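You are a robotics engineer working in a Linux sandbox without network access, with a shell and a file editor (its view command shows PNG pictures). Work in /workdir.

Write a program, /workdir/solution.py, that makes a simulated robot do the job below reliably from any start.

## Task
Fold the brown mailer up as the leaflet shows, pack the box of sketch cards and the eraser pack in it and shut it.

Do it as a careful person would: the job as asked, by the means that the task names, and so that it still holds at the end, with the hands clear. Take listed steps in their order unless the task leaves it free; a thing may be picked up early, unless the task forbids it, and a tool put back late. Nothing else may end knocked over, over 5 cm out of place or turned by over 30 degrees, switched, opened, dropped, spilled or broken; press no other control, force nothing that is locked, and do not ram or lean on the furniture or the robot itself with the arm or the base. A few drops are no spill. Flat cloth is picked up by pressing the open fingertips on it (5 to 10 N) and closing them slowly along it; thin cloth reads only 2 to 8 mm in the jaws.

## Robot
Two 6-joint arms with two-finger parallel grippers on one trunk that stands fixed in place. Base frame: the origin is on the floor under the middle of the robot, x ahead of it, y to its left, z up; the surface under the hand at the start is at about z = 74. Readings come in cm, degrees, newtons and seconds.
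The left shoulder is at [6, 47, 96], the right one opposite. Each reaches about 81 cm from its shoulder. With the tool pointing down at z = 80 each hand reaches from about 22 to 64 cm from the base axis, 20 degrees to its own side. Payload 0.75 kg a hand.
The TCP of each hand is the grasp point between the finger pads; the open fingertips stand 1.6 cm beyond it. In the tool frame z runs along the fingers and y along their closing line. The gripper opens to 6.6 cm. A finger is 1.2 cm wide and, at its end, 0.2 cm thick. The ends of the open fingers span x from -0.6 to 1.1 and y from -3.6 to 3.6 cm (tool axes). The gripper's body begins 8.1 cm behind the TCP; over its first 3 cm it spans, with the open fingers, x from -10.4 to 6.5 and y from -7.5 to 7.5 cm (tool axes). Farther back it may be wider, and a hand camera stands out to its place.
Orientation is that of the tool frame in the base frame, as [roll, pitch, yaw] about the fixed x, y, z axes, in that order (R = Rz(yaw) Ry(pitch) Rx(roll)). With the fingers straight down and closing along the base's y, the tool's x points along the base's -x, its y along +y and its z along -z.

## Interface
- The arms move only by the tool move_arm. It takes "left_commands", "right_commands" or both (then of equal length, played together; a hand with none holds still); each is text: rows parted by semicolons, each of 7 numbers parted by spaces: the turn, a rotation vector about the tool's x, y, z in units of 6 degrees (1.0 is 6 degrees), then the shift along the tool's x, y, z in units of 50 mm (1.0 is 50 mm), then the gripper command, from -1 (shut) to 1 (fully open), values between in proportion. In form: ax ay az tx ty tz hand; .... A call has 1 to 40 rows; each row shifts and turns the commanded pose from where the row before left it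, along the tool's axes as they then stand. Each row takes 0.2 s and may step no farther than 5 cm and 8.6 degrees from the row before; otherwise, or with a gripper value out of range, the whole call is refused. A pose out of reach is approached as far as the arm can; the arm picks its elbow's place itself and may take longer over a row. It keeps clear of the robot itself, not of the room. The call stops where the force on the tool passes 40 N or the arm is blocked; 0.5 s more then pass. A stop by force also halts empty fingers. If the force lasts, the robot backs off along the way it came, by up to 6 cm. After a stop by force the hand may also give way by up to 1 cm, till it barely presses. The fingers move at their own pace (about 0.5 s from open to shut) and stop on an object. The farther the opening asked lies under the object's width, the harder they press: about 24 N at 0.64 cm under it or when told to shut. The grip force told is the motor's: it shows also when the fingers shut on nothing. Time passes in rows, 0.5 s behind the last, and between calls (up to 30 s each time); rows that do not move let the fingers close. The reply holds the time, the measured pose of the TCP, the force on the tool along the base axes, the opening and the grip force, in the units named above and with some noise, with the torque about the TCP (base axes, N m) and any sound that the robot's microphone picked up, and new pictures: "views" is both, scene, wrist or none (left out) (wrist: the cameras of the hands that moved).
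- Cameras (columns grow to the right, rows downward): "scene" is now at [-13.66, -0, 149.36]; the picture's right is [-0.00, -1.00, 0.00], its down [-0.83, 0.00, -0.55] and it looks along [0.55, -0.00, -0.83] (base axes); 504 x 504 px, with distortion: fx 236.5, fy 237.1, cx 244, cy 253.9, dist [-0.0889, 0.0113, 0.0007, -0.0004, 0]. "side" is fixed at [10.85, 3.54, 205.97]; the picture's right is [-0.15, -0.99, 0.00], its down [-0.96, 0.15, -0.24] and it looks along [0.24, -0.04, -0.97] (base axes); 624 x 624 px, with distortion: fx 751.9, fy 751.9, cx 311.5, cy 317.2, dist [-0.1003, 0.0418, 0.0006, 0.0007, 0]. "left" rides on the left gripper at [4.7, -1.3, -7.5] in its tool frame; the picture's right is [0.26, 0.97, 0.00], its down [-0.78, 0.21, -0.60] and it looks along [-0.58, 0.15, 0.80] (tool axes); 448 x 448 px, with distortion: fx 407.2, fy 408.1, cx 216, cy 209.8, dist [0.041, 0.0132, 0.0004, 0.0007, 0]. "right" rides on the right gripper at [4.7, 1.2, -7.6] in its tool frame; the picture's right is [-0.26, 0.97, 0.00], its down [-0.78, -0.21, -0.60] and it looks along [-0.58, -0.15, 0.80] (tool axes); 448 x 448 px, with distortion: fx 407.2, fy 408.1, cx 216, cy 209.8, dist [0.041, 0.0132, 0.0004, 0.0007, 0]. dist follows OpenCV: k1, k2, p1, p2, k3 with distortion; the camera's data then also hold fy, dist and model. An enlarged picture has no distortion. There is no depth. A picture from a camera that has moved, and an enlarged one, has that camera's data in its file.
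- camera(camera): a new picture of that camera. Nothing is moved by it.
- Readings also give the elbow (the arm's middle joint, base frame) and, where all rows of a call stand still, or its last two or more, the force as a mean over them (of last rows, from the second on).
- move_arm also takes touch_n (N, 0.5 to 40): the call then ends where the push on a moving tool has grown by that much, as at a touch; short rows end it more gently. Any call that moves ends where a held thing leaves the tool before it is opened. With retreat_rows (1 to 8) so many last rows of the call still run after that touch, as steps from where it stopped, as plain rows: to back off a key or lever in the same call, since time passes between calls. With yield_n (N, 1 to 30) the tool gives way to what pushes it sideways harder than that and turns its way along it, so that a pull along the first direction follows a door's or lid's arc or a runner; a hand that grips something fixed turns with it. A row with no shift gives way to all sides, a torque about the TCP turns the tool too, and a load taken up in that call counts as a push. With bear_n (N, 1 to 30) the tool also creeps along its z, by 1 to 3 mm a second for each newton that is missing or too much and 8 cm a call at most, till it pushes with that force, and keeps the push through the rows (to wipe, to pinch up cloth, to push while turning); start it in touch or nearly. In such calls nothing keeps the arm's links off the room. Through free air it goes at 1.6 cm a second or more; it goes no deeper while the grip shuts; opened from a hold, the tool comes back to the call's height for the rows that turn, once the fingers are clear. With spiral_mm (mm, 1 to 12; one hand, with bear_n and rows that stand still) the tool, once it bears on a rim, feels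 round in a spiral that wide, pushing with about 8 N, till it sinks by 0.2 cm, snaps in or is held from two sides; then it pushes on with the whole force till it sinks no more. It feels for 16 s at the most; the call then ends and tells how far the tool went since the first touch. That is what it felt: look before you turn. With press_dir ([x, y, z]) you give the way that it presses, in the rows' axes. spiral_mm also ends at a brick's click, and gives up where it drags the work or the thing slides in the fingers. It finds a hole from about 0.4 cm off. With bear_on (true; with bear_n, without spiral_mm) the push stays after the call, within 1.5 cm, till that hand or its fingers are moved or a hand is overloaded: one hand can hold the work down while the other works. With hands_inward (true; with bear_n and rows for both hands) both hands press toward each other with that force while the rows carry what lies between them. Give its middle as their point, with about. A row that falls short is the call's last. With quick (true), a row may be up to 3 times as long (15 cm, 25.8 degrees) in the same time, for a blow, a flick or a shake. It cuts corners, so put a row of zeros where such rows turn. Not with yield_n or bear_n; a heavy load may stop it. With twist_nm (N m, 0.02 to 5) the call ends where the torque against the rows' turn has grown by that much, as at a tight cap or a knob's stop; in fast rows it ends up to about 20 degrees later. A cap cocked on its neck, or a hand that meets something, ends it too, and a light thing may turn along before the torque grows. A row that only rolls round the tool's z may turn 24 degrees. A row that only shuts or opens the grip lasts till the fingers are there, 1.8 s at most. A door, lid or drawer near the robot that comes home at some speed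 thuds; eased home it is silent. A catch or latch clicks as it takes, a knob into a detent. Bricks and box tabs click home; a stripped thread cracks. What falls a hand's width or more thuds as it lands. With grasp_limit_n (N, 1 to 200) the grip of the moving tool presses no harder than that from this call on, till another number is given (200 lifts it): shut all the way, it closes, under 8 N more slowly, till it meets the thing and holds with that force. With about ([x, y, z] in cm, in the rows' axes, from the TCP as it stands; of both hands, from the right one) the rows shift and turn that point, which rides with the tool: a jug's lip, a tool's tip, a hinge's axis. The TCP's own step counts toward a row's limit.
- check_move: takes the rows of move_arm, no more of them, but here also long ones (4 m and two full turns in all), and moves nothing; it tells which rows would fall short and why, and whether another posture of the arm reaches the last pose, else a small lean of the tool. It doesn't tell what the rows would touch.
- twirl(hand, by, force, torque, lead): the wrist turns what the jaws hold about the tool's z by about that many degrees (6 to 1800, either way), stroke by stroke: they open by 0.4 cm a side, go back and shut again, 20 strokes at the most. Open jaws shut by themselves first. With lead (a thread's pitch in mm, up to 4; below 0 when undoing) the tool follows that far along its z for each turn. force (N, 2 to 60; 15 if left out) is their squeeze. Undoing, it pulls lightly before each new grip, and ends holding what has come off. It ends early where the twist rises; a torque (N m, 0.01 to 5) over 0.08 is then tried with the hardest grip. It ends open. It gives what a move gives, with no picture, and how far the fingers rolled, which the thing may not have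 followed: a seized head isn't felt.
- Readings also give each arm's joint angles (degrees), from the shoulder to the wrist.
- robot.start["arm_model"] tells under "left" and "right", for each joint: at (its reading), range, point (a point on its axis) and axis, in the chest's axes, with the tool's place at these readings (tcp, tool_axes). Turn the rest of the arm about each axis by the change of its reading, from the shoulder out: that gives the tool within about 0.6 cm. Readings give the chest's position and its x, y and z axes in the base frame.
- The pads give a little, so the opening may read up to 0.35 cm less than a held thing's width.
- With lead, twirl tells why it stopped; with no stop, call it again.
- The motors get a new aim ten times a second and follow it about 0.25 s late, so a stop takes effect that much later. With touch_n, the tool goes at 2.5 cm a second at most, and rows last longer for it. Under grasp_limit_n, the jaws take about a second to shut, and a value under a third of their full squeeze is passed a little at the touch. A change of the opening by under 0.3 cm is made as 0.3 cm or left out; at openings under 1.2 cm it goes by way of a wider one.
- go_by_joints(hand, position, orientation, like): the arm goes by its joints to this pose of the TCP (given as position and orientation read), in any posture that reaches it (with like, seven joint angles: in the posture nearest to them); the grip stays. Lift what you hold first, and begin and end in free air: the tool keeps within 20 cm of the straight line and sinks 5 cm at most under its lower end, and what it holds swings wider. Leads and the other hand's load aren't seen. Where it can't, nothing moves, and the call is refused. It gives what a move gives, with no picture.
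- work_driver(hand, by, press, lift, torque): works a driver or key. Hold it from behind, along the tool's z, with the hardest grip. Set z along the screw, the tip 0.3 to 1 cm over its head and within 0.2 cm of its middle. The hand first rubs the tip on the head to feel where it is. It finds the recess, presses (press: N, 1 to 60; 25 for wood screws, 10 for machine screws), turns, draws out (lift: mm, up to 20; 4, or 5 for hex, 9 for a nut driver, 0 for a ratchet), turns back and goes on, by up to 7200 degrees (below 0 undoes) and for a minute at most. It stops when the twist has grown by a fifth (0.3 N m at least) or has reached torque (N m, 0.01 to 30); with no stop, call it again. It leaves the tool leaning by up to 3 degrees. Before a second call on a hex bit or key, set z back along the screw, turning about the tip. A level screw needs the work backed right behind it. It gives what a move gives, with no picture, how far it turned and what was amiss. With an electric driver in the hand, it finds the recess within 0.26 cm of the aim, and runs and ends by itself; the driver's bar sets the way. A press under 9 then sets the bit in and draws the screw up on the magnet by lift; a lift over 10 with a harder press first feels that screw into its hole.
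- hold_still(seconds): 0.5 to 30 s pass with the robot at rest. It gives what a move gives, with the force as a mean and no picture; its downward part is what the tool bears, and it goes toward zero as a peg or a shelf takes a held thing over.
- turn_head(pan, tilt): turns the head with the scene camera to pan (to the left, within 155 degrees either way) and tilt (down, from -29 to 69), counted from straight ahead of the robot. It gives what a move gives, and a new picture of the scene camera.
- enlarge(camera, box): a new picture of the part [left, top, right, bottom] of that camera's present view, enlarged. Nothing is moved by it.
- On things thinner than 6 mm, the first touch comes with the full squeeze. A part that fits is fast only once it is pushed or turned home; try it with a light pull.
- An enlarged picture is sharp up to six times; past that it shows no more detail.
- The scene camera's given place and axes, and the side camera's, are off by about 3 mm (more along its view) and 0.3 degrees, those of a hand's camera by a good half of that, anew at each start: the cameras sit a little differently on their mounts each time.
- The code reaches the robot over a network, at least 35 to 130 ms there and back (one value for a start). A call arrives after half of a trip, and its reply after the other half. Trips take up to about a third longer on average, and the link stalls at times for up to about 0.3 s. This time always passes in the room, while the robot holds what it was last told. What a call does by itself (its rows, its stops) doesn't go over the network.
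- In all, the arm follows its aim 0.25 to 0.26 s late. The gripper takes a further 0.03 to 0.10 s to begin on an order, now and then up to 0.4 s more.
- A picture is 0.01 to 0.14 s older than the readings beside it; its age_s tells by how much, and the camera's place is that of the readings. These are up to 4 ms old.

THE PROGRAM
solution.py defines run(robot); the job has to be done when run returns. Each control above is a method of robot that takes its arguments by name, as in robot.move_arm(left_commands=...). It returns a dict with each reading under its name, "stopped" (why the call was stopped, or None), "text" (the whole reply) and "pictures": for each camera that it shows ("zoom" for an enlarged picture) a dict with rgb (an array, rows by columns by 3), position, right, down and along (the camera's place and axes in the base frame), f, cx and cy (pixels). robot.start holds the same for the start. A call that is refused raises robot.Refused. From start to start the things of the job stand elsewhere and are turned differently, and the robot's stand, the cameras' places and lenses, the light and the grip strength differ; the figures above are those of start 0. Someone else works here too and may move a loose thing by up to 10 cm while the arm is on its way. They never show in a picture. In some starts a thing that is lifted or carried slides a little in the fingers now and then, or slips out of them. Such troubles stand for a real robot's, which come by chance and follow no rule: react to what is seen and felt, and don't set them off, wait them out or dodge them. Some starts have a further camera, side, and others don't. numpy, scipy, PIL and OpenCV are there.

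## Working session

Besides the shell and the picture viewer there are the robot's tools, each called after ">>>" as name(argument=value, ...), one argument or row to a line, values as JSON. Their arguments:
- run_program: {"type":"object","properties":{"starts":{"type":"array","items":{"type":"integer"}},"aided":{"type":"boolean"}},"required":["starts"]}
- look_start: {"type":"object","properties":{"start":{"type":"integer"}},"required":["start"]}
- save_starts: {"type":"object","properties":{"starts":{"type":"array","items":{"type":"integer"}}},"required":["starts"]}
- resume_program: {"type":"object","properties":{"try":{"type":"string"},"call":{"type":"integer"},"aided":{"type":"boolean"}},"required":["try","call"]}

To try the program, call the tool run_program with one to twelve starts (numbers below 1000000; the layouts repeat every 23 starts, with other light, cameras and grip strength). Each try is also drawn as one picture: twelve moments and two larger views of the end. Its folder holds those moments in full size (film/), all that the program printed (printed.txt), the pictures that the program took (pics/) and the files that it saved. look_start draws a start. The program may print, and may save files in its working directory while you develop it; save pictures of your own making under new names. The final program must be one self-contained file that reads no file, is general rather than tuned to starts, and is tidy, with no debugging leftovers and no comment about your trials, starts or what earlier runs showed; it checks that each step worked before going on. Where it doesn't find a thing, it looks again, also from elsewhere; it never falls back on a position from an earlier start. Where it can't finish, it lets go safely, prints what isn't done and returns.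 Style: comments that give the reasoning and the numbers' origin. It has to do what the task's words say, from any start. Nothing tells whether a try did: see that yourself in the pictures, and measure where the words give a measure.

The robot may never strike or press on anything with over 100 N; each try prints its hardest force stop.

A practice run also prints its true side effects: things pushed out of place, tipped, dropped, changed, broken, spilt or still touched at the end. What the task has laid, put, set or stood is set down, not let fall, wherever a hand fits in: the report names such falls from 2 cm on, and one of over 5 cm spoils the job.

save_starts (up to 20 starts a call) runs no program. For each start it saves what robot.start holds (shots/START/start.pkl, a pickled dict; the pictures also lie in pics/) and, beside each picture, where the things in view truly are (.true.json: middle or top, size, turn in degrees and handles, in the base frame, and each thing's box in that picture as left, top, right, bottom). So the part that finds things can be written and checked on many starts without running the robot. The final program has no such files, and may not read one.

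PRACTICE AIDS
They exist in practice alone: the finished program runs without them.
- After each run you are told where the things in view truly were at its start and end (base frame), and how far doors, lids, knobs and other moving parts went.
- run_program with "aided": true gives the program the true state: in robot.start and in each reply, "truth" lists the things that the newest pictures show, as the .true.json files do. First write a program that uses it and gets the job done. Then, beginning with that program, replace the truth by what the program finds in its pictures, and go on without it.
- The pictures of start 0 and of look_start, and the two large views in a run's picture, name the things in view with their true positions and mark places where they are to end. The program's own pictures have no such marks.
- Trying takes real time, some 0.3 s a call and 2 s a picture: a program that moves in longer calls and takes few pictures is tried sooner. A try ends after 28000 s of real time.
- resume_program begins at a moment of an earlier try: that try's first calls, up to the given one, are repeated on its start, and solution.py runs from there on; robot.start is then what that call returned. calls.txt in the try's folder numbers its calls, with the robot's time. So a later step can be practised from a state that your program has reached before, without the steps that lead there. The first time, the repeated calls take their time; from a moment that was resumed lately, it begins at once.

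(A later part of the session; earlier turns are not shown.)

```bash
cd /workdir && cat src/g_fold.py src/h_pack.py
```

```text
# ---------------------------------------------------------------------------
# Folding the tray. A crease springs back to about 0.6 of the angle at which it
# was held for 12 s, so whatever is to stay upright is first bent far beyond.
# Poses are worked out for the left side and mirrored for the right.
# ---------------------------------------------------------------------------

SET_TIME = 14           # seconds for which a crease is held
END = {"front": -1, "back": 1}      # the sign of u at each of these walls


def blend(x, table):
    """Interpolate the rows of a table by its first column."""
    table = np.array(table, float)
    return [np.interp(x, table[:, 0], column) for column in table[:, 1:].T]


def steps(a, b, size=10):
    return list(np.linspace(a, b, int(np.ceil(abs(b - a) / size)) + 1))


def edgewise(end, swivel):
    """A hand that pinches a flat panel from its left edge; the wrist swivels toward the given end."""
    return turn(Z, -end * swivel) @ np.array([[end, 0, 0], [0, 0, -1], [0, end, 0]])


class Fold(Sight):
    def locked(self, side):
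        return side in self.latched and self.angles["outer", side] > 82 \
            and self.angles["rim", side] + self.angles["inner", side] > 165

    def drag(self, goal):
        """Slide the mailer to the pose goal, with a hand pressed on each side of it."""
        def spot(s):
            if self.locked(s):
                return pose([-2.5, s * 9.0, RIM_TOP], aim(s, 24, -5, 90))
            if self.angles["outer", s] > 12:
                return pose([-1.7, s * 4.5, CARD], aim(s, 22, -8, 90))
            return pose([4 if self.angles["back"] < 10 else 0, s * 13, CARD], aim(s, 18, 0, 0))     # under its middle

        track = [between(self.M, goal, f) for f in (0, 0.25, 0.5, 0.75, 1)]
        # Over the flat blank the hands need not turn with it.
        ways = {s: [pose((M @ spot(s))[:3, 3], (M if self.angles["front"] > 30 else np.eye(4))[:3, :3] @ spot(s)[:3, :3])
                    for M in track] for s in SIDES}
        above = {s: self.along(s, 0, 3 * self.locked(s), 8) for s in SIDES}
        self.come({s: [shifted(ways[s][0], above[s]), shifted(ways[s][0], above[s] / 8)] for s in SIDES}, 0)
        self.arms.move({s: ways[s][:1] * 2 for s in SIDES}, push={s: [0 * Z, -7 * Z] for s in SIDES}, speed=0.5)
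        ends = {s: ways[s][-1][:3, 3] - self.arms[s].lag for s in SIDES}
        self.arms.move({s: ways[s][1:] for s in SIDES}, speed=0.8)
        for _ in range(2):          # friction holds the soft arms back
            miss = {s: np.clip(ends[s] - self.arms[s].now[:3, 3], -1.5, 1.5) * [1, 1, 0] for s in SIDES}
            if max(map(norm, miss.values())) > 0.3:
                self.arms.move({s: shifted(self.arms[s].goal, miss[s]) for s in SIDES}, speed=0.3)
        slack = {s: shifted(self.arms[s].goal, -self.arms[s].lag * [1, 1, 0]) for s in SIDES}
        self.leave({s: [T, T, shifted(T, above[s] / 8), shifted(T, above[s])] for s, T in slack.items()},
                   push={s: [-7 * Z, 0 * Z] for s in SIDES})
        self.M = goal

    def pry_ear(self, side, name):
        """Raise a flat ear by the friction of a fingertip on its cut edge; it stays some millimetres up."""
        opening, force, top, outward = 4.2, 3.5, 36, self.along(side, 0, 1, 0)

        def at(angle, beyond=0.0):
            tip = apply(about([0, EAR_V, CARD / 2], turn(X, angle)), [END[name] * 8.0, 14.42 + beyond, 0.0])
            return finger(self.place(side, *tip, aim(side, 10 - 0.7 * angle, 0, 0)), opening, outward)

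        self.hold(-side, self.place(-side, END[name] * 8.3, 6, CARD, aim(-side, 25, 0, -90)), 3.0)
        self.come({side: [shifted(at(0, 0.6), 8 * Z), shifted(at(0, 0.6), Z)]}, opening)
        self.arms.move({side: [at(0, 0.6), at(0, 0.6), at(0), at(0)]}, speed=0.3,
                       push={side: [0 * Z, -2 * Z, -2 * Z, -force * outward]})
        angles = steps(0, top, 4)
        self.arms.move({side: [at(a) for a in angles]}, speed=0.25,
                       push={side: [self.along(side, 0, -force * cos(a), -force * sin(a)) for a in angles]})
        self.arms.move({side: [at(top), at(top, 1.0)]}, push={side: 0 * Z}, speed=0.5)
        self.leave({side: [shifted(at(top, 1.5), 6 * Z)]})
        self.unhold(-side)

    def raise_wall(self, side, name):
        """Get a finger under the ear that is pried up, pinch it, and swing the front or back wall up by it."""
        end, ear, first, peak = END[name], (name + " ear", LEFT), max(0, self.angles[name]), 135
        grasp = [3.7, 1.6]              # the fingertips' distance from the wall's crease and from the ear's

        def bend(wall):
            """The ear's angle that keeps the hand above the table."""
            return np.interp(wall, (30, 60, 90, 150), (29, 17, 2, -28))

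        @noted(self, lambda wall: {name: wall, (ear[0], side): bend(wall)})
        def at(wall):
            F = panel_frames({name: wall, ear: bend(wall)})[ear]
            tip = [end * (HALF_U + grasp[0]), EAR_V + grasp[1], CARD / 2]
            return self.M @ mirrored(side, F @ pose(tip, edgewise(end, 36)))

        @noted(self, lambda wall, angle, *more: {name: max(wall, first), (ear[0], side): angle})
        def scoop(wall, angle, u, depth, opening, under=0.0):
            tip = folded(ear, {name: max(wall, first), ear: angle}, end * u, EAR_V + depth, -CARD / 2 - under)
            tip = apply(self.M, np.maximum(tip, [-99, 0, 0.3]) * [1, side, 1])
            return finger(pose(tip, at(taken)[:3, :3]), opening, -Z)

        def load(wall):
            return 2.5 * self.along(side, -end * sin(wall), 0, cos(wall))

        taken = max(30, first)
        holder = (-1, 0, CARD, aim(-side, 0, -30, 0)) if name == "back" else (-1, 1, CARD, aim(-side, 0, -17, 180))
        self.hold(-side, self.place(-side, *holder), OPEN)
        start = scoop(0, 0, 8.4, 6.3, 3.5, 0.5)
        self.come({side: [shifted(start, 8 * Z), shifted(start, 0.8 * Z)]}, 3.5)
        self.arms.move({side: [start, scoop(0, 0, 8.4, 4.6, 3.5, 0.5), scoop(0, 20, 8.5, 4.3, 3.5, 0.3),
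                               scoop(0, 36, 8.7, 4.0, 3.5, 0.1), scoop(0, 38, 9.6, 1.6, 3.5, 0.1),
                               scoop(4, 36, 9.6, 1.6, 2.2), scoop(16, 33, 9.6, 1.6, 1.5),
                               scoop(30, 30, 9.6, 1.6, 1.3), at(taken)]},
                       grip={side: [3.5] * 5 + [2.2, 1.5, 1.3, 0]},
                       push={side: [0 * Z] * 5 + [load(0), load(taken)]}, speed=0.4, rest=2)
        self.expect_card(side)
        for a, b in ((taken, max(taken, 55)), (max(taken, 55), 90)):
            self.arms.move({side: [at(w) for w in steps(a, b)]}, push={side: [load(w) for w in steps(a, b)]}, speed=0.6)
            # The ear slips in the fingers while it lines up with them.
            u, v, w = apply(inv(self.M), self.arms[side].now[:3, 3]) * [end, side, 1] - [HALF_U, EAR_V, CARD / 2]
            grasp[:] = u * cos(b) + w * sin(b), v / cos(bend(b))
        self.expect_card(side)
        self.arms.move({side: at(90)}, push={side: -3 * Z})
        self.unhold(-side)
        self.arms.move({side: [at(w) for w in steps(90, peak)]}, speed=0.6)
        self.robot.hold_still(seconds=5)
        self.arms.move({side: [at(w) for w in steps(peak, 75)]}, speed=0.6)
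        self.arms.move({side: [at(75)] * 2}, push={side: 0 * Z}, grip={side: [0, 3.5]}, rest=1)
        self.leave({side: [at(75) @ pose(-8 * Z)]})
        self.angles[name], self.angles[ear[0], side] = 72, 0

    def set_wall(self, name, goal):
        """Bend a raised wall far over by both its ears, so that it stays upright; slide the mailer to goal with it."""
        end, ear, first, peak = END[name], (name + " ear", LEFT), self.angles[name], 161
        bent, least = {s: self.angles[ear[0], s] for s in SIDES}, np.interp(first, (60, 90), (15, -10))

        def bend(side, wall):
            """The ears turn back as the wall goes down, which keeps the wrists above the table."""
            return np.interp(wall, (min(first, 95), 120, 160), (np.clip(bent[side], least, 15), -26, -44))

        @noted(self, lambda side, wall: {name: wall, **{(ear[0], s): bend(s, wall) for s in SIDES}})
        def at(side, wall):
            F = panel_frames({name: wall, ear: bend(side, wall)})[ear]
            return self.M @ mirrored(side, F @ pose([end * (HALF_U + 3.7), EAR_V + 1.3, CARD / 2], edgewise(end, 33)))

        def swing(a, b):
            self.arms.move({s: [at(s, w) for w in steps(a, b)] for s in SIDES}, speed=0.6,
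                           push={s: [-np.interp(w, (85, 110, 150), (0, 3, 6)) * Z for w in steps(a, b)] for s in SIDES})

        self.come({s: [shifted(at(s, first) @ pose(-7 * Z), 5 * Z), at(s, first) @ pose(-6 * Z)] for s in SIDES}, 3.8)
        self.arms.move({s: at(s, first) for s in SIDES}, speed=1.2)
        self.pinch(*SIDES)
        start, ways = self.M, []
        for f in (0.25, 0.5, 0.75, 1):
            self.M = between(start, goal, f)
            ways.append({s: at(s, first) for s in SIDES})
        self.arms.move({s: [way[s] for way in ways] for s in SIDES}, speed=0.7)
        swing(first, peak)
        self.robot.hold_still(seconds=SET_TIME)
        swing(peak, 92)
        self.arms.move({}, grip={s: 3.5 for s in SIDES}, push={s: 0 * Z for s in SIDES}, rest=2)
        self.leave({s: [at(s, 92) @ pose(-7 * Z)] for s in SIDES})
        self.angles.update({name: 91, **{(ear[0], s): -15 for s in SIDES}})

    def hold_floor(self, side):
        self.hold(side, self.place(side, -1.7, 3.2, CARD, aim(side, 22, -8, 90)))

    def fold_ear(self, side, name):
        """Sweep an ear round with one finger and pinch it flat against its wall; it springs back to a right angle."""
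        end, ear, wall = END[name], (name + " ear", LEFT), self.angles[name]

        def gap(bend):
            return np.interp(bend, (90, 120, 150), (4.4, 3.6, 2.3))

        @noted(self, lambda bend: {(ear[0], side): max(bend, 0)})
        def at(bend):
            height, radius, lean = blend(bend, ((60, 1.5, 4.0, 45), (140, 2.9, 2.8, 59 if name == "back" else 45)))
            tip = folded(ear, {name: wall, ear: bend}, end * (HALF_U + height), EAR_V + radius, -CARD)
            R = turn(Y, end * (90 - wall)) @ aim(LEFT, lean, 0, -90)
            return self.M @ mirrored(side, finger(pose(tip, R), gap(bend), -end * X))

        def sweep(a, b):
            bends = steps(a, b, 15)
            self.arms.move({side: [at(b) for b in bends]}, grip={side: [gap(b) for b in bends]}, speed=0.8)

        first = min(self.angles[ear[0], side], 60) - 25
        self.come({side: [shifted(at(first) @ pose(-6 * Z), 5 * Z), at(first) @ pose(-5 * Z)]}, gap(0))
        sweep(first, 90)
        self.expect_at(side, within=1.8)
        sweep(90, 150)
        self.expect_at(side, within=1.5)
        self.arms.move({}, grip={side: 0}, rest=3)
        sweep(150, 75)
        self.leave({side: [at(75) @ pose(-9 * Z)]})
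        self.angles[ear[0], side] = 92

    def lift_side(self, side):
        """Bend a side wall up, so that it stays well clear of the table.

        The other hand tilts the blank by its front wall, to let a finger in under the edge.
        """
        other, opening, top = -side, 3.5, 85

        @noted(self, lambda angle, *more: {("outer", side): angle})
        def at(angle, beyond=0.0):
            radius, lean = blend(angle, ((0, 9.9, 42), (40, 8.8, 40), (85, 8.5, 25)))
            tip = [-3.2, HALF_V + (radius + beyond) * cos(angle), max(0.4, radius * sin(angle))]
            return finger(self.place(side, *tip, aim(side, lean, 0, 0)), opening, -Z)

        wall = self.place(other, -HALF_U - 2.7 * cos(self.angles["front"]), 2.5, 2.8, aim(other, 10, 0, 90))
        tilted = shifted(about(wall[:3, 3], turn(self.along(side, side, 0, 0), 3)) @ wall, 1.5 * Z)
        self.come({other: [shifted(wall, 8 * Z), shifted(wall, 3.5 * Z)],
                   side: [shifted(at(0, 2.6), 8 * Z), shifted(at(0, 2.6), 2 * Z)]}, opening)
        self.arms.move({other: wall, side: at(0, 2.6)}, speed=1)
        self.pinch(other)
        self.arms.move({other: tilted}, speed=0.4)
        self.arms.move({side: at(0)}, speed=0.5)
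        self.arms.move({side: [at(10), at(20)], other: wall}, push={other: [0 * Z, -6 * Z]}, speed=0.5)
        self.arms.move({side: [at(a) for a in steps(20, top)]}, speed=0.8)
        self.arms.move({side: [at(a) for a in steps(top, 30)] + [at(30) @ pose(-5 * Z)]}, speed=1.5)
        self.arms.move({}, grip={other: opening}, push={other: 0 * Z}, rest=1)
        self.leave({s: [shifted(self.arms[s].goal, 8 * Z)] for s in SIDES})
        self.angles["outer", side] = 37

    def roll_side(self, side):
        """Stand a side wall up, roll its inner half over the ears and pinch it till its tabs click in.

        The upper finger leads the inner wall round; from half way the lower one holds the outer wall upright.
        """
        def creases(wall, roll, side=LEFT):
            rim = np.interp(roll, (0, 20, 113, 180), (0, 11, 99, 95))       # the rim's crease gives first
            return {("outer", side): wall, ("rim", side): rim, ("inner", side): roll - rim}

        def touch(wall, roll):
            return folded(("inner", LEFT), creases(wall, roll), -2.4, 15.3 + 4.1, -CARD)

        @noted(self, lambda wall, roll, *more: creases(wall, roll, side))
        def at(wall, roll, lean, twist, opening):
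            T = pose(touch(wall, roll), aim(LEFT, lean, 0, twist - 180))
            return self.M @ mirrored(side, finger(T, opening, Z - Y))

        def rocked(lean):
            return self.place(side, -2.4, 8.97, 1.3, aim(side, lean, 0, 180))

        first = min(self.angles["outer", side], 60) - 12
        way = [(a, *blend(a, ((first, 0, 50, 85, 1.3), (first + 20, 15, 48, 75, 1.3), (90, 20, 36, 40, 6.0))))
               for a in steps(first, 90)]
        for roll in steps(35, 165, 13):
            _, v, w = touch(90, roll)
            lean = np.clip(np.degrees(np.arctan2(w - 3.2, 9.5 - v)), 0, 30)
            twist = np.interp(lean, (15, 30), (0, 24))
            way.append((90, roll, lean, twist, 6.0 if roll < 75 else min(6.2, (9.5 - v) / cos(lean) / cos(twist))))
        start = at(*way[0])
        self.latched.discard(side)
        self.hold_floor(-side)
        self.come({side: [shifted(start, self.along(side, 0, 5, 8)), shifted(start, self.along(side, 0, 4, 0))]}, 1.3)
        for part in (way[:-11], way[-11:-6], way[-6:-3], way[-3:]):
            # The lower finger has to rub down the outer wall, against about 7 N.
            self.arms.move({side: [at(*p) for p in part]}, grip={side: [p[-1] for p in part]}, speed=0.6,
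                           push={side: [-np.interp(p[1], (90, 135), (0, 7)) * Z for p in part]})
            self.expect_at(side, within=3)
        self.arms.move({side: rocked(-3)}, grip={side: 2.0}, push={side: 0 * Z}, speed=0.4)
        # The tabs drag on the floor on their way to the slots: rocking the pinch with a light lift gets them on.
        for _ in range(3):
            self.arms.move({}, grip={side: 0}, rest=1)
            self.arms.move({side: rocked(5)}, push={side: 2 * Z}, speed=0.25, rest=2)
            if self.arms[side].width < 1.2:         # two walls with an ear between them
                self.latched.add(side)
                break
            self.arms.move({side: rocked(-3)}, grip={side: self.arms[side].width + 0.3}, push={side: 0 * Z}, speed=0.4)
        self.arms.move({side: rocked(-6)}, push={side: -6 * Z}, speed=0.25, rest=2)
        self.arms.move({side: rocked(0)}, grip={side: 1.6}, push={side: 0 * Z}, rest=2)
        self.arms.move({}, grip={side: 3}, rest=1)
        self.leave({side: [rocked(0) @ pose(-10 * Z)]})
        self.unhold(-side)
        self.angles.update({("outer", side): 89.5, ("rim", side): 84, ("inner", side): 95})


# ---------------------------------------------------------------------------
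# Moving the two things that are to be packed
# ---------------------------------------------------------------------------

# The outermost corners of a hand, from its fingertips: the fingers' rail, the two cameras and the wrist.
BODY = np.array([(x, y * way, z) for way in SIDES for x, y, z in (
    (1.9, 7.5, -8.9), (-1.9, 7.5, -8.9), (-10.5, 2.2, -11.2), (-11.7, 2.2, -13.7), (6.4, 2.4, -9.8),
    (0, 3.8, -16), (3.8 * way, 0, -22), (0, 3.8, -22))])
FINGERS = np.array([(x, y * way, z) for way in SIDES for x, y, z in ((0, 3.5, 0), (2, 5.7, -5.3), (-2.3, 5.7, -5.3))])
REACH = 58.5                            # from a shoulder to its wrist, which lies 21.55 behind the fingertips
PLATE_X, PLATE_TOP = 18.3, 82.2         # the front edge of the plate that the arms stand on
PACKING_LEAN = -14                      # keeps the hand's camera off the open lid
CARRY = 1.2                             # things travel so low that a slip does no harm


def item_grip(yaw, lean):
    """The hand's pose in the frame of a thing on the table; it takes it 0.8 cm above the table."""
    return pose([0, 0, 0.8], turn(Z, yaw) @ aim(LEFT, 0, lean, 180))


class Pack(Fold):
    def leeway(self, side, poses):
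        """How well a hand can follow the poses: the least of its margins, each about in cm."""
        hand = self.arms[side]
        q = hand.posture(poses[0])
        least = np.inf
        for T in poses:
            q = hand.inverse(T, q)
            P, wrist = apply(T, BODY), apply(T, [0, 0, -21.55])
            forearm = wrist + 10 * unit(hand.points[1] + 30 * Z - wrist) - 3 * Z
            u, v, w = apply(inv(self.M), P).T
            height = 22 if self.angles["back"] > 10 else 0
            least = min(least, np.minimum(q - hand.limits[:, 0], hand.limits[:, 1] - q).min() / 4, q[4] / 4 - 1,
                        REACH + 1.5 - norm(wrist - hand.points[1]),
                        P[:, 2].min() - TABLE - 1,
                        np.maximum(P[:, 0] - PLATE_X, P[:, 2] - PLATE_TOP).min() + 0.8,
                        np.hypot(P[:, 0] - 6, np.abs(P[:, 1]) - 47).min() - 8,       # the arms' own feet
                        self.room(np.vstack([P, apply(T, FINGERS), forearm])) + 0.5,
                        np.maximum.reduce([np.abs(u - 5.9) - 2, np.abs(v) - 13, w - height]).min())     # the open lid
        return least

    def carry_way(self, A, B, yaw):
        """A thing's poses from A to B, turning by yaw; it first goes sideways where the easel is in the way."""
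        corner = np.array([self.easel_x - 9, self.easel_y - 10])
        a, b = A[:2, 3], B[:2, 3]
        round_easel = a[0] > corner[0] > b[0] and np.interp(self.easel_x, (b[0], a[0]), (b[1], a[1])) > corner[1] + 3
        via = np.array([corner[0], min(a[1], corner[1] + 3)]) if round_easel else (a + b) / 2
        return [flat_pose(*blend(f, [(0, *a), (0.4, *via), (0.8, *b)]), TABLE + CARRY,
                          yaw_of(A) + yaw * max(0, (f - 0.3) / 0.7))        # the turn comes late, away from where it lay
                for f in np.linspace(0, 1, 11)]

    def plan(self, item, B, grips, slews=(0,)):
        """The best grip and way to take a thing to B, either end ahead or slewed; None if there is none."""
        A, best = item.pose, (np.inf, None)
        for yaw, lean in grips:
            G = item_grip(yaw, lean)
            if self.leeway(item.side, [shifted(A @ G, 9 * Z), A @ G]) < 1.5:
                continue
            for slew in slews:
                least = (yaw_of(B) + slew - yaw_of(A) + 90) % 180 - 90
                for turned in (least, least - 180, least + 180):
                    way = self.carry_way(A, B, turned)
                    cost = abs(turned) / 60 + abs(lean) / 10 + abs(slew) / 4 + 0.5 * (yaw % 180 > 0)
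                    if len(slews) == 1 and (way[-1] @ G)[:3, 0] @ B[:3, 0] < 0:
                        continue            # for packing, the hand has to arrive the one way round
                    if cost < best[0]:
                        margin = min(self.leeway(item.side, [W @ G for W in way]),
                                     self.room(np.vstack([apply(W, CORNERS * item.size) for W in way[1:]])) + 1)
                        cost += 3 * max(0, 3.5 - margin)
                        if margin > 1.5 and cost < best[0]:
                            best = cost, (G, way)
        return best[1]

    def pick(self, item, G):
        side, hand = item.side, self.arms[item.side]
        self.come({side: [shifted(item.pose @ G, 10 * Z), shifted(item.pose @ G, 5 * Z)]}, OPEN)
        T = self.close_look(item) @ G
        self.arms.move({side: [shifted(T, 3.5 * Z), shifted(T, 1.8 * Z)]}, speed=0.8, rest=1)
        T = shifted(T, hand.lag * [1, 1, 0])
        self.arms.move({side: [shifted(T, 1.5 * Z), T]}, speed=0.5, rest=1)
        if hand.lag[2] < -0.5:
            raise Trouble("a finger came down on %s" % item.name)
        self.arms.move({}, grip={side: 0}, grasp_limit_n=12)        # light cartons: half the full squeeze
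        self.held_width = item.size[1] if abs(G[1, 1]) > 0.5 else item.size[0]
        self.expect_held(item)
        self.arms.carrying = side

    def expect_held(self, item):
        if abs(self.arms[item.side].width - self.held_width) > 0.45:
            self.arms.carrying = None
            raise Trouble("%s is not in the fingers" % item.name)

    def put(self, item, T, spare=OPEN):
        """Set a held thing down with the hand at T, and go."""
        side = item.side
        self.arms.move({side: [T, T]}, push={side: [0 * Z, -2 * Z]}, speed=0.5, rest=1)
        self.arms.carrying = None
        self.arms.move({}, grip={side: min(OPEN, self.arms[side].width + spare)}, push={side: 0 * Z},
                       grasp_limit_n=200, rest=2)
        self.leave({side: [T @ pose(-2.5 * Z), T @ pose(-11 * Z)]})

    def slide(self, item, by):
        """Drag a thing with the shut fingertips on its top, where they cannot take it; one on its edge falls flat by it."""
        side, top = item.side, apply(item.pose, item.shape(item.on_edge)[2] * Z)
        away = np.degrees(np.arctan2(*(top - self.arms[side].points[1])[1::-1]))

        def way(bearing, lean, spin):
            T = pose(top, turn(Z, away + bearing) @ aim(side, 0, -lean, spin))
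            return [shifted(T, 6 * Z), T, shifted(T, by)]

        options = [(bearing, lean, spin) for lean in (0, 15, 28, 40) for bearing in (0, -25, 25) for spin in (0, 90, 180, -90)]
        margins = [min(3.0, self.leeway(side, way(*option))) for option in options]
        if max(margins) < 1:
            raise Trouble("%s is out of reach" % item.name)
        above, first, last = way(*options[int(np.argmax(margins))])
        self.come({side: [shifted(above, 4 * Z), above]}, 0)
        self.close_look(item)
        self.arms.move({side: [shifted(first, 0.5 * Z), first, first]}, push={side: [0 * Z, 0 * Z, -5 * Z]}, speed=0.6)
        self.arms.move({side: last}, speed=0.6)
        self.unhold(side)

    def waiting_place(self, item):
        """Where a thing is out of the way of the blank and the hands, and handy for packing."""
        x, y, yaw = item.waits
        outline = np.vstack(outlines_of(frames_of(self.M, self.angles)))
        beside = item.side * outline[np.abs(outline[:, 0] - x) < 8, 1]
        return flat_pose(max(x, self.table_x + 4), item.side * max(item.side * (y + self.lane), beside.max(initial=0) + 5.5),
                         TABLE, yaw)

    def set_aside(self, item):
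        if item.on_edge:
            return self.slide(item, 3 * item.pose[:3, 1] * np.sign(item.pose[:3, 1] @ (self.M - item.pose)[:3, 3]))
        grips = [(yaw, lean) for yaw in range(0, 360, 90 if item.size[0] < 6 else 180) for lean in (0, -15, 15, -30, 30)]
        plan = self.plan(item, self.waiting_place(item), grips, (0, 45, -45, 90))
        if plan is None:
            return self.slide(item, 7 * unit([40, item.side * 16, 0] - item.pose[:3, 3] * [1, 1, 0]))
        G, way = plan
        self.pick(item, G)
        self.arms.move({item.side: [W @ G for W in way]}, speed=2)
        self.expect_held(item)
        self.put(item, shifted(way[-1] @ G, -CARRY * Z))

    def pack(self, item):
        """Carry a thing low to the side of the tray, over its wall, and down to its floor."""
        side, inside = item.side, self.M @ pose([*item.goes, CARD])
        if self.in_tray(item.pose):
            return self.slide(item, (inside - item.pose)[:3, 3])
        plan = None if item.on_edge else self.plan(item, self.M @ pose([-2, side * 17, 0]),
                                                   [(0, PACKING_LEAN), (180, PACKING_LEAN)])
        if plan is None:
            return self.set_aside(item)
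        G, way = plan
        beside, inside = way[-1] @ G, inside @ item_grip(0, PACKING_LEAN)
        over = [shifted(beside, (6.7 - CARRY) * Z), shifted(inside, 6.5 * Z), shifted(inside, 5.8 * Z)]
        self.pick(item, G)
        self.arms.move({side: [W @ G for W in way]}, speed=2)
        self.expect_held(item)
        self.expect_unmoved()
        self.arms.move({side: over + [shifted(inside, 1.5 * Z)]}, speed=1.3)
        self.expect_held(item)
        if self.arms[side].lag[2] < -1.3:           # it has come down on a wall
            self.arms.move({side: over[::-1] + [beside]}, speed=1.5)
            raise Trouble("%s did not go in" % item.name)
        self.put(item, inside, spare=0.7)           # the open fingers have little room between the walls
```

```bash
cd /workdir && cat src/i_lid.py src/j_job.py; cat dev/harness.py; cat dev/mk.sh dev/log.sh dev/vt.py dev/data.py dev/mont.py
```

```text
# ---------------------------------------------------------------------------
# Shutting the lid. Wings and tuck flap are bent no more than needed, since it
# is their spring against the walls that keeps the lid down.
# ---------------------------------------------------------------------------

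class Lid(Pack):
    def hold_rim(self, side, u, v):
        """Hold the box down on a side wall; the fingers come in from outside, past the wing."""
        T = self.place(side, u, v, RIM_TOP, aim(side, 20, -3, 90))
        self.come({side: [shifted(T, self.along(side, 0, 4, 6)), shifted(T, self.along(side, 0, 1, 1))]}, 0)
        self.arms.move({side: [shifted(T, 0.6 * Z), T, T]}, push={side: [0 * Z, 0 * Z, -15 * Z]}, speed=0.5)
        self.expect_at(side)

    def bend_flap(self, side):
        """Pinch the tuck flap by its end and turn it in."""
        first, peak = self.angles["tuck"], 118

        @noted(self, lambda bend: {"tuck": bend})
        def at(bend):
            F = panel_frames({**self.angles, "tuck": bend})["tuck"]
            return self.M @ mirrored(side, F @ pose([TUCK_U + 2.5, 6.0, CARD / 2], edgewise(1, 35)))

        self.hold_rim(-side, -2, 8.95)
        self.come({side: [at(first) @ pose(-7 * Z), at(first) @ pose(-4 * Z)]}, 3.5)
        self.arms.move({side: at(first)}, speed=1.2)
        self.pinch(side)
        self.arms.move({side: [at(b) for b in steps(first, peak) + steps(peak, 58)]}, speed=0.8)
        self.arms.move({}, grip={side: 3}, rest=1)
        self.leave({side: [at(58) @ pose(-7 * Z)]})
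        self.unhold(-side)
        self.angles["tuck"] = 57

    def wings_in(self, goal):
        """Pinch both wings, turn them in and lower the lid by them, till the side walls keep them in."""
        wing, lid, low = ("wing", LEFT), self.angles["lid"], 58
        bent = {s: self.angles["wing", s] for s in SIDES}

        @noted(self, lambda side, bend, lid: {("wing", side): bend, "lid": lid})
        def at(side, bend, lid):
            tip = folded(wing, {**self.angles, "lid": lid, wing: bend}, 18.7, WING_V + 3.0)
            F = panel_frames({**self.angles, "lid": lid, wing: min(bend, 85)})[wing]      # the hands must not meet
            return self.M @ mirrored(side, pose(tip, F[:3, :3] @ edgewise(-1, -53 - 0.25 * lid)))

        self.come({s: [at(s, bent[s], lid) @ pose(-7 * Z), at(s, bent[s], lid) @ pose(-4 * Z)] for s in SIDES}, 3.5)
        self.arms.move({s: at(s, bent[s], lid) for s in SIDES}, speed=1.2)
        self.pinch(*SIDES)
        self.M = goal           # the wrists need room between the box and the robot
        self.arms.move({s: at(s, bent[s], 0) for s in SIDES}, speed=0.6)
        self.arms.move({s: [at(s, bent[s] + (92 - bent[s]) * f, 0) for f in steps(0, 1, 0.1)] for s in SIDES}, speed=0.6)
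        self.expect_card(*SIDES)
        lids = steps(0, low)
        loads = [-np.interp(a, (0, 20, 50), (0, 2, 4)) * self.along(LEFT, cos(a + 22), 0, sin(a + 22)) for a in lids]
        self.arms.move({s: [at(s, 92, a) for a in lids] for s in SIDES}, push={s: loads for s in SIDES}, speed=0.6)
        self.robot.hold_still(seconds=SET_TIME)
        self.arms.move({}, push={s: 0 * Z for s in SIDES})
        self.arms.move({}, grip={s: 1.6 for s in SIDES}, rest=1)
        out = {s: at(s, 92, low) @ pose(-3.5 * Z) for s in SIDES}
        self.leave({s: [out[s], shifted(out[s], self.along(s, 0, 6, 2))] for s in SIDES})
        self.angles.update({"lid": 30, "tuck": 48, **{("wing", s): 79 for s in SIDES}})

    def tuck_in(self, side):
        """Take the corner between lid and flap in the fingers, steer the flap behind the front wall and press down.

        The flap's tip passes the wall's top at a lid angle of 67 degrees, and has to be bent by 101 then.
        """
        lid, bend = self.angles["lid"], self.angles["tuck"]
        level = max(52, lid)            # here the flap still swings clear of the wall

        def spots(lid, bend, radius):
            angles = {**self.angles, "lid": lid, "tuck": bend}
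            return folded("lid", angles, TUCK_U - 3, 2, -CARD / 2), folded("tuck", angles, TUCK_U + radius, 2, -CARD / 2)

        def gap(*state):
            return min(6.2, norm(np.subtract(*spots(*state))))

        def leaning(lean):
            return turn(Y, lean) @ aim(LEFT, np.interp(lean, (-25, 0), (14, 24)), 0, -90)

        @noted(self, lambda lid, bend, radius: {"lid": lid, "tuck": bend})
        def at(*state):
            A, B = spots(*state)
            lean = min(np.interp(state[0], (30, 52), (-6, 4)), np.degrees(np.arctan2(B[2] - A[2], A[0] - B[0])))
            return self.M @ mirrored(side, finger(pose(B, leaning(lean)), gap(*state), -X))

        @noted(self, lambda lid, lean: {"lid": lid, "tuck": 95})
        def on_lid(lid, lean):
            return self.M @ mirrored(side, finger(pose(spots(lid, 90, 3)[0], leaning(lean)), 5.5, X))

        def go(states, inward, down):
            self.arms.move({side: [at(*p) for p in states]}, grip={side: [gap(*p) for p in states]},
                           push={side: self.along(side, inward, 0, -down)}, speed=0.5)
            self.expect_at(side, within=2)

        start = at(lid, bend, 1.2)
        self.come({side: [shifted(start, 3.5 * Z), shifted(start, 1.2 * Z)]}, gap(lid, bend, 1.2))
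        self.arms.move({side: [start, start]}, push={side: [0 * Z, -3 * Z]}, speed=0.5)
        go([(a, bend + 25, 1.2) for a in steps(lid, level, 7)], 0, 3)
        self.angles.update({"lid": level, **{("wing", s): 88 for s in SIDES}})
        self.hold_rim(-side, -0.5, 9.15)
        go([(level, bend + 22, 2.4), (level, bend + 22, 3.4)], 0, 2)
        go([(level, b, 3.4) for b in steps(bend + 22, 115, 8)], 1.8, 2)
        go([(a, 114, 3.4) for a in steps(level, 64, 5)], 1, 3.5)
        go([(a, 112, 3.4) for a in steps(64, 74, 4)], 0, 5.5)
        self.arms.move({side: on_lid(73, -22)}, grip={side: 5.5}, speed=0.5)
        self.arms.move({side: [on_lid(80, -15), on_lid(90, -12)]}, push={side: [-5 * Z, -9 * Z]}, speed=0.4, rest=2)
        self.expect_at(side, within=1.3)
        self.robot.hold_still(seconds=SET_TIME)
        self.unhold(-side)
        self.unhold(side)
        self.angles.update({"lid": 90, "tuck": 90})


# ---------------------------------------------------------------------------
# The job, in the leaflet's order
# ---------------------------------------------------------------------------

WORK_X = 39.5           # here the hands clear both the robot's plate and the easel
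SHUTTING_PLACE = flat_pose(47.5, -1.5, TABLE, 0)        # leaves the wrists room between the box and the robot


class Job(Lid):
    def until(self, done, step, what, creases=(), tries=4):
        """Repeat a step till a new look shows it done; creases are those that it may have moved."""
        for _ in range(tries):
            if done():
                return
            try:
                step()
            except Trouble as trouble:
                print("%s: %s" % (what, trouble))
                self.withdraw()
            self.look(creases)
        if not done():
            raise Trouble(what)

    def station(self, x):
        return flat_pose(x, self.lane, TABLE, 0)

    def bring(self, goal):
        """Get the mailer square to the robot, at a place where both hands have room."""
        def there():
            return norm(self.M[:3, 3] - goal[:3, 3]) < 1.6 and abs(yaw_of(self.M)) < 4.5

        self.until(there, lambda: self.drag(goal), "bringing the mailer before the robot", tries=5)

    def clear_away(self, item):
        def waits():
            self.find(item)
            A, B = item.pose, self.waiting_place(item)
            return norm(A[:2, 3] - B[:2, 3]) < 3 and not item.on_edge

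        self.until(waits, lambda: self.set_aside(item), "setting %s aside" % item.name, tries=7)

    def stand_wall(self, name, x, then):
        def step():
            self.bring(self.station(x if self.angles[name] < 50 or abs(self.M[0, 3] - then) > 2 else then))
            if self.angles[name] >= 55:
                return self.set_wall(name, self.station(then))
            if self.angles[name] < 6:
                self.pry_ear(RIGHT, name)
            self.raise_wall(RIGHT, name)

        self.until(lambda: self.angles[name] > 85, step, "standing the %s wall up" % name,
                   [name] + [(name + " ear", s) for s in SIDES], tries=7)

    def fold_ears(self, side):
        def open_ears():
            return [name for name in END if self.angles[name + " ear", side] < 78]

        def step():
            self.bring(self.station(WORK_X))
            self.hold_floor(-side)
            for name in open_ears():
                self.fold_ear(side, name)
            self.unhold(-side)

        self.until(lambda: not open_ears(), step, "folding the %s ears in" % NAME[side],
                   [(name + " ear", side) for name in END])

    def lock_side(self, side):
        def step():
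            self.bring(self.station(WORK_X))
            (self.lift_side if self.angles["outer", side] < 27 else self.roll_side)(side)

        self.until(lambda: self.locked(side), step, "rolling the %s wall in" % NAME[side],
                   [("outer", side), ("inner", side)], tries=7)

    def pack_item(self, item):
        def packed():
            self.find(item)
            u, v, _ = apply(inv(self.M) @ item.pose, CORNERS * item.size).T
            return not item.on_edge and np.abs(v).max() < 8.0 and -5.3 < u.min() and u.max() < 6.2      # clear of wings and flap

        def step():
            self.bring(self.station(WORK_X))
            self.pack(item)

        self.until(packed, step, "packing %s" % item.name, tries=7)

    def shut(self):
        def wings_held():
            return self.angles["lid"] > 18 and min(self.angles["wing", s] for s in SIDES) > 65

        def step():
            if wings_held():
                self.bring(SHUTTING_PLACE)
                self.tuck_in(RIGHT)
            elif self.angles["tuck"] < 35:
                self.bring(self.station(WORK_X))
                self.bend_flap(RIGHT)
            else:
                if norm(self.M[:3, 3] - SHUTTING_PLACE[:3, 3]) > 2:
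                    self.bring(self.station(WORK_X))
                self.wings_in(SHUTTING_PLACE)

        self.until(lambda: self.angles["lid"] > 86 and self.angles["tuck"] > 80, step, "shutting the lid",
                   ["lid", "tuck"] + [("wing", s) for s in SIDES], tries=9)

    def prepare(self):
        self.calibrate()
        self.survey()
        # The work stays on the robot's middle line, or right of it where the easel stands near.
        self.lane = float(np.clip(self.easel_y - 34, -5.5, 0))
        self.first_x = float(np.clip(self.M[0, 3] + 1, 32.5, 34))       # the flat lid must stop short of the leaflet

    def stages(self):
        items = make_items()
        return ([self.prepare] + [partial(self.clear_away, item) for item in items]
                + [lambda: self.stand_wall("back", self.first_x, 35.5), lambda: self.stand_wall("front", WORK_X, WORK_X)]
                + [partial(step, s) for step in (self.fold_ears, self.lock_side) for s in SIDES]
                + [partial(self.pack_item, item) for item in items] + [self.shut])


# ---- development harness
import pickle, glob, os, copy, traceback
np.set_printoptions(precision=2, suppress=True, linewidth=200)
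TN={'front wall':'front','back wall':'back','lid':'lid'}
for _s in SIDES:
    for _a,_b in (('outer wall','outer'),('wall top','rim'),('inner wall','inner'),('front ear','front ear'),('back ear','back ear'),('lid wing','wing')): TN[NAME[_s]+' '+_a]=(_b,_s)
def short(n): return n if isinstance(n,str) else ''.join(w[0] for w in n[0].split()).upper()+{'outer':'u','rim':'m','inner':'n','wing':'g'}.get(n[0],'')+'LR'[n[1]<0].lower()
class Tap:
    def __init__(s,robot,n=0):
        s._r=robot; s.start=robot.start; s.Refused=robot.Refused; s.n=n; s.truth={}; s.fresh={}; s.t=0; s.note(robot.start)
    def note(s,r):
        s.t=r.get('t',s.t)
        for t in r.get('truth') or []:
            n=t['name'].replace('brown mailer ',''); n=TN.get(n,'tuck' if 'tuck' in n else n); s.truth[n]=t; s.fresh[n]=s.n
        if r.get('stopped') or 'heard' in r.get('text',''): LOG('   keys',[k for k in r if not k.startswith(('left_','right_'))])
        if 'text' in r:
            for l in r['text'].split('\n'):
                if l and not l.startswith(('left_','right_','left joints','right joints','t:','chest','head','picture')) and 'it has an f' not in l and 'stops so far' not in l and 'truth' not in l: LOG('   >>',l[:200])
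    def __getattr__(s,name):
        def f(**k):
            s.n+=1; r=getattr(s._r,name)(**k); s.note(r); return r
        return f
_LOGF=[None]; _print=print
def LOG(*a):
    if _LOGF[0] is None: _LOGF[0]=open('log.txt','w')
    _print(*a,file=_LOGF[0],flush=True)
def true_M(job):
    t=job.robot.truth['brown mailer']; return flat_pose(t['centre'][0],t['centre'][1],74.,t['yaw']+90)
def true_angles(job): return {k:v['now'] for k,v in job.robot.truth.items() if 'now' in v}
def T(job,label='',cam='scene',half=20):
    if cam=='scene': job.zoom(apply(job.M,[2,0,3]),half)
    elif cam=='side':
        c=View(job.side_pic); Q=apply(inv(c.given),apply(job.M,[2,0,3])); x,y=c.pixels(Q); d=half/Q[2]*c.f[0]
        job.robot.enlarge(camera='side',box=[int(x-d),int(y-d),int(x+d),int(y+d)])
    elif cam: job.robot.camera(camera=cam)
    R=job.robot; t=R.truth.get('brown mailer')
    if t: LOG('T#%d'%R.n,label,t['centre'],t['yaw']+90,'tilt',t['tilt'],' '.join('%s=%.0f%s'%(short(k),v['now'],'' if R.fresh[k]==R.n else '?') for k,v in sorted(R.truth.items(),key=lambda kv:str(kv[0])) if 'now' in v and abs(v['now'])>.5))
def S(job,*sides):
    for s in sides:
        h=job.arms[s]; Mi=inv(job.M)
        LOG('  #%d'%job.robot.n,NAME[s][0],'at',(Mi@h.now)[:3,3],'lag',Mi[:3,:3]@h.lag,'F',Mi[:3,:3]@h.force,'o',h.width,'w%d'%h.q_read[4])
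def save(job,name):
    r=job.robot; job.__dict__.pop('_mis',0); job.robot=job.arms.robot=None
    pickle.dump((to_plain(job.__dict__),r.n,r.truth),open('state_%s.pkl'%name,'wb')); job.robot=job.arms.robot=r
    LOG('saved',name,'call',r.n,'t',r.t)
def to_plain(o):
    if isinstance(o,dict): return {k:to_plain(v) for k,v in o.items()}
    if isinstance(o,(list,tuple)): return type(o)(to_plain(v) for v in o)
    if type(o).__name__ in globals() and hasattr(o,'__dict__'): return {'__cls__':type(o).__name__,'d':to_plain(o.__dict__)}
    return o
def from_plain(o):
    if isinstance(o,dict):
        if '__cls__' in o:
            x=object.__new__(globals()[o['__cls__']]); x.__dict__=from_plain(o['d']); return x
        return {k:from_plain(v) for k,v in o.items()}
    if isinstance(o,(list,tuple)): return type(o)(from_plain(v) for v in o)
    return o
def load(robot,cls,run,name):
    d,n,truth=pickle.load(open(glob.glob('/workdir/runs/%s*/state_%s.pkl'%(run,name))[0],'rb'))
    job=object.__new__(cls); job.__dict__=from_plain(d); job.robot=job.arms.robot=Tap(robot,n)
    for k,v in truth.items(): job.robot.truth.setdefault(k,v); job.robot.fresh.setdefault(k,0)
    return job
def fresh(robot,cls):
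    job=cls(Tap(robot)); return job
T_=T
def noted(job,angles): return lambda f:f
def Q(job,s,label=''):
    h=job.arms[s]; LOG('  q',label,h.q_read.astype(int),'err',h.q_goal-h.q_read,'way',h.way.round(0).astype(int),'lag',h.lag,'F',h.force)
def truth_pose(job):
    R=job.robot; A=[];B=[]; F=panel_frames(true_angles(job))
    for k,t in R.truth.items():
        if 'pivot' in t and R.fresh[k]==R.n and k in PANELS and (PANELS[k].parent=='floor' or k[0] in('rim','inner') and abs(R.truth.get(('outer',k[1]),{}).get('now',99))<5):
            A.append(apply(F[PANELS[k].parent],PANELS[k].hinge)[:2]); B.append(t['pivot'][:2])
    t=R.truth['brown mailer']; A=np.array(A+[[0,0]]); B=np.array(B+[t['centre'][:2]])
    f=lambda x:np.r_[(A@turn(Z,x[2])[:2,:2].T+x[:2]-B).ravel()/.04,(x[2]-t['yaw']-90)/.3]
    return least_squares(f,[*t['centre'][:2],t['yaw']+90],loss='soft_l1').x
def sync(job,label='',off=(-.67,0,-.45)):
    T(job,label); x=truth_pose(job)+off; job.M=flat_pose(x[0],x[1],74,x[2]); job.angles=true_angles(job)
def true_item(job,name,off=(-.67,0)):
    t=job.robot.truth[name]; return flat_pose(t['centre'][0]+off[0],t['centre'][1]+off[1],74,t['yaw'])

# ---- automatic log of the moves
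import sys
JOB=[None]; WATCH=set()
_move=Arms.move
def logged_move(self,paths,grip=None,push=None,**k):
    fr=sys._getframe(1); names=[]
    while fr and len(names)<2:
        if fr.f_code.co_name not in('<lambda>','step','until','logged_move'): names.append((fr.f_code.co_name,fr.f_lineno))
        fr=fr.f_back
    job=JOB[0]
    try: return _move(self,paths,grip,push,**k)
    finally:
        if job is not None and not getattr(job,'dry',0):
            Mi=inv(job.M) if job.M is not None else np.eye(4); o=''
            for s in SIDES:
                if s in paths or s in (grip or {}) or s in (push or {}):
                    h=self[s]; f=lambda v,d:' '.join('%.*f'%(d,x) for x in v)
                    o+=' | %s %s lag %s F %s o%.2f'%(NAME[s][0],f((Mi@h.now)[:3,3],1),f(Mi[:3,:3]@h.lag,1),f(Mi[:3,:3]@h.force,0),h.width)
            LOG('  #%d %s:%d<%s%s'%(job.robot.n,*names[0],names[1][0],o))
            if names[0][0] in WATCH or names[1][0] in WATCH and names[0][0] not in('leave','come'): T(job,'')
Arms.move=logged_move
DATA=[]
def pack_view(v): return dict(png=cv2.imencode('.png',v.rgb)[1],f=v.f,centre=v.centre,dist=v.dist,given=v.given,pose=v.pose)
def keep(job,kind,**more):
    """a record for working on the vision offline"""
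    R=job.robot; DATA.append(dict(kind=kind,n=R.n,views=[pack_view(v) for v in VIEWS],hands=[(h.now,h.opening) for h in job.arms.hands.values()],
        truth=copy.deepcopy(R.truth),fresh=dict(R.fresh),D=getattr(job,'D',None),palettes={k:dict(vars(p)) for k,p in job.palettes.items()},**more))
    pickle.dump(DATA[-1],open('data2.pkl','ab')); DATA.clear(); VIEWS.clear()
VIEWS=[]
TRUE_NAME={RIGHT:'box of sketch cards',LEFT:'eraser pack'}
def aided_M(job):
    x=truth_pose(job); return job.D@flat_pose(x[0],x[1],74,x[2])
def aided_item(job,item):
    t=job.robot.truth[TRUE_NAME[item.side]]; return job.D@flat_pose(t['centre'][0],t['centre'][1],t['foot_top_z'][0],t['yaw'])
def P3(T): return '(%.2f %.2f %.1f)'%(T[0,3],T[1,3],yaw_of(T))
class Logged:
    """uses no truth; logs it where there is some"""
    def zoom(self,*a):
        v=super().zoom(*a); VIEWS.append(v); return v
    def hand_view(self,*a):
        v=super().hand_view(*a); VIEWS.append(v); return v
    def prepare(self):
        super().prepare(); self.D=None
        if self.robot.truth: x=truth_pose(self); self.D=self.M@inv(flat_pose(x[0],x[1],74,x[2])); LOG('D',P3(self.D))
        LOG('M',P3(self.M),'easel %.1f %.1f leaflet %.1f table %.1f'%(self.easel_x,self.easel_y,self.leaflet_x,self.table_x))
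        for s in SIDES: LOG('offsets',self.arms[s].offsets,'mount',self.arms[s].mount[:3,3])
        for k,p in self.palettes.items(): LOG('palette',k,np.array(list(vars(p).values()))*[100,100,1,100,100])
        keep(self,'prepare',M=self.M)
    def misfit(self,*a):
        m=super().misfit(*a); self._mis=getattr(self,'_mis',[])+[round(float(m),1)]; return m
    def look(self,creases=()):
        prior=dict(M0=self.M,angles0=dict(self.angles),creases=list(creases)); self._mis=[]; VIEWS.clear()
        try: super().look(creases)
        finally:
            R=self.robot; ta=true_angles(self); o=''
            if self.D is not None: o='err '+P3(inv(aided_M(self))@self.M)+' tilt %s'%R.truth['brown mailer']['tilt']
            LOG('LOOK #%d t%.0f'%(R.n,R.t),P3(self.M),o,'misfit',self._mis,' '.join('%s=%.0f'%(short(k),a)+('/%.0f'%ta[k] if R.fresh.get(k)==R.n and abs(ta[k]-a)>3 else '') for k,a in self.angles.items() if k in creases or abs(a-prior['angles0'][k])>3 or R.fresh.get(k)==R.n and abs(ta[k]-a)>7))
            keep(self,'look',M=self.M,angles=dict(self.angles),**prior)
    def expect_unmoved(self):
        VIEWS.clear()
        try: super().expect_unmoved()
        finally:
            if VIEWS:
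                if self.D is not None and norm((aided_M(self)-self.M)[:3,3])>.5: LOG('UNMOVED? true',P3(aided_M(self)),'taken',P3(self.M))
                keep(self,'unmoved',M=self.M,angles=dict(self.angles))
    def find(self,item):
        VIEWS.clear()
        try: super().find(item); LOG('FIND',item.name,P3(item.pose),'in M',P3(inv(self.M)@item.pose),'edge'*item.on_edge,'true %s tilt %s'%(P3(aided_item(self,item)),self.robot.truth[TRUE_NAME[item.side]]['tilt']) if self.D is not None else '')
        finally: keep(self,'find',side=item.side,A=item.pose,M=self.M,angles=dict(self.angles))
    def close_look(self,item):
        VIEWS.clear(); A=None
        try: A=super().close_look(item); LOG('CLOSE',P3(inv(item.pose)@A)); return A
        finally: keep(self,'close',side=item.side,A0=item.pose,A=A,on_edge=item.on_edge)
def play_stages(job,first=0,last=99):
    JOB[0]=job
    for k,stage in list(enumerate(job.stages()))[first:last+1]:
        LOG('==== stage',k)
        try: stage()
        except Trouble as e: print('NOT DONE:',e); LOG('NOT DONE:',e); return
        save(job,'s%d'%k)
    print('all done, t=%.0f'%job.robot.t)

def print(*a,**k):
    _print(*a,**k)
    if 'fake' not in sys.modules: LOG('!!',*a)
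#!/bin/bash
# build a development solution.py from src/*, the harness and the experiment on stdin
cd /workdir; cat src/[a-y]_*.py dev/harness.py - > solution.py; python3 -m py_compile solution.py; rm -rf __pycache__
#!/bin/bash
cd /workdir; n=$(ls runs | tail -1 | cut -c1-3); for d in runs/${1:-$n}_*; do echo "== $d"; cat $d/log.txt 2>/dev/null; done; date +%H:%M
exec(open('/workdir/dev/data.py').read())
def sh(n): return n if isinstance(n,str) else ''.join(w[0] for w in n[0].split()).upper()+{'outer':'u','rim':'m','inner':'n','wing':'g'}.get(n[0],'')+'LR'[n[1]<0].lower()
def levels(d):
    v=view_of(d['first']['views'][0]); M=d['first']['M']
    c=sample(v.brown,v.project(apply(M,[[u,w,0] for u in range(-4,20,2) for w in range(-6,7,2)]))[None])
    lo=sample(v.brown,v.project(np.array([[x,y,74.] for x in range(26,58,2) for y in range(-45,30,3)]))[None])
    return float(np.nanpercentile(lo,30)),float(np.nanmedian(c))
def colour(v,lv):
    lo,hi=lv; return np.clip((v.brown-lo-.6*(hi-lo))/(hi-lo)*5,-1,1)*(v.bright>22)
def overlay(v,M,angles,col=(255,255,0),im=None):
    im=gam(v.rgb).copy() if im is None else im; fr=frames_of(M,angles); R,t=fr[LINE_PANEL,:3,:3],fr[LINE_PANEL,:3,3]; m=np.einsum('nij,nj->ni',R,LINE_MIDDLE)+t
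    h=hidden(fr,v.pose[:3,3],m)
    for p in v.project(m[~h]): cv2.circle(im,tuple(np.round(p*4).astype(int)),3,col,-1,cv2.LINE_AA,2)
    return im
def report(k,d,M,a,extra='',lim=3.5):
    dm=inv(d['M'])@M
    print(k,d['run'][4:],d['n'],'%5.2f %5.2f %4.1f'%(*dm[:2,3],yaw_of(dm)),extra,' '.join('%s %.0f/%.0f'%(sh(n),a[n],d['angles'][n]) for n in a if abs(a[n]-d['angles'][n])>lim),flush=True)

_CL={}
def known_of(d,v):
    if d['run'] not in _CL:
        b=view_of(d['first']['views'][0]); m=(colour(b,levels(d))>0).astype(np.uint8); own=np.zeros_like(m)
        for p in PANELS.values(): cv2.fillPoly(own,[np.round(b.project(apply(d['first']['M'],lift(p.outline,0)))).astype(np.int32)],1)
        m=cv2.dilate(m&~cv2.dilate(own,np.ones((7,7))),np.ones((5,5))); _CL[d['run']]=b,m
    b,m=_CL[d['run']]; K=lambda v:np.array([[v.f[0],0,v.centre[0]],[0,v.f[1],v.centre[1]],[0,0,1]])
    H=K(v)@v.given[:3,:3].T@b.given[:3,:3]@np.linalg.inv(K(b))
    return cv2.warpPerspective(m,H,(v.size,v.size))==0
import sys,glob,pickle,time; sys.path.insert(0,'/workdir/dev'); import fake,numpy as np,cv2
G=fake.source(); globals().update({k:v for k,v in G.items() if k[0]!='_' and k!='print'})
def view_of(v):
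    g=v['given']; p=dict(rgb=cv2.imdecode(v['png'],1),f=v['f'][0],fy=v['f'][1],cx=v['centre'][0],cy=v['centre'][1],position=g[:3,3],right=g[:3,0],down=g[:3,1],along=g[:3,2])
    if v['dist'] is not None: p['dist']=v['dist']
    w=View(p); w.pose=v['pose']; return w
def records(pat,kind=None):
    for f in sorted(glob.glob('/workdir/runs/%s*/data.pkl'%pat)):
        D=pickle.load(open(f,'rb'))
        for d in D:
            d['run']=f.split('/')[-2]; d['first']=D[0]
            if kind in(None,d['kind']): yield d
def gam(im): return (255*(np.clip(im,0,255)/255)**.75).astype(np.uint8)
def sheet(ims,cols,size=None):
    ims=[cv2.resize(i,(size,size),interpolation=cv2.INTER_AREA) if size else i for i in ims]
    while len(ims)%cols: ims.append(0*ims[0])
    cv2.imwrite('/workdir/pics/m.png',np.vstack([np.hstack(ims[k:k+cols]) for k in range(0,len(ims),cols)])[...,::-1])
#!/usr/bin/env python3
"""mont.py run cols size name-patterns... -> pics/m.png"""
import sys,glob,os
from PIL import Image, ImageDraw, ImageEnhance
import numpy as np
run=sys.argv[1]
if run=='last': run=sorted(glob.glob('/workdir/runs/*'))[-1]
elif not os.path.isdir(run): run=sorted(glob.glob('/workdir/runs/'+run+'*'))[-1]
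cols=int(sys.argv[2]); size=int(sys.argv[3])
fs=[]
for p in sys.argv[4:]:
    fs+=sorted(glob.glob(f'{run}/pics/{p}*.png'))+sorted(glob.glob(f'{run}/{p}*.png'))+sorted(glob.glob(f'{run}/{p}*.jpg'))
gam=float(os.environ.get('GAM',0.75))
n=len(fs); rows=(n+cols-1)//cols
o=Image.new('RGB',(cols*size,rows*size))
for k,f in enumerate(fs):
    im=Image.open(f).convert('RGB'); s=size/max(im.size); im=im.resize((int(im.size[0]*s),int(im.size[1]*s)),Image.LANCZOS)
    im=Image.fromarray((255*(np.asarray(im)/255.)**gam).astype(np.uint8))
    ImageDraw.Draw(im).text((3,3),os.path.basename(f)[:-4],fill=(255,255,0))
    o.paste(im,((k%cols)*size,(k//cols)*size))
o.save(os.environ.get('OUT','/workdir/pics/m.png')); print(run,n,o.size)
```

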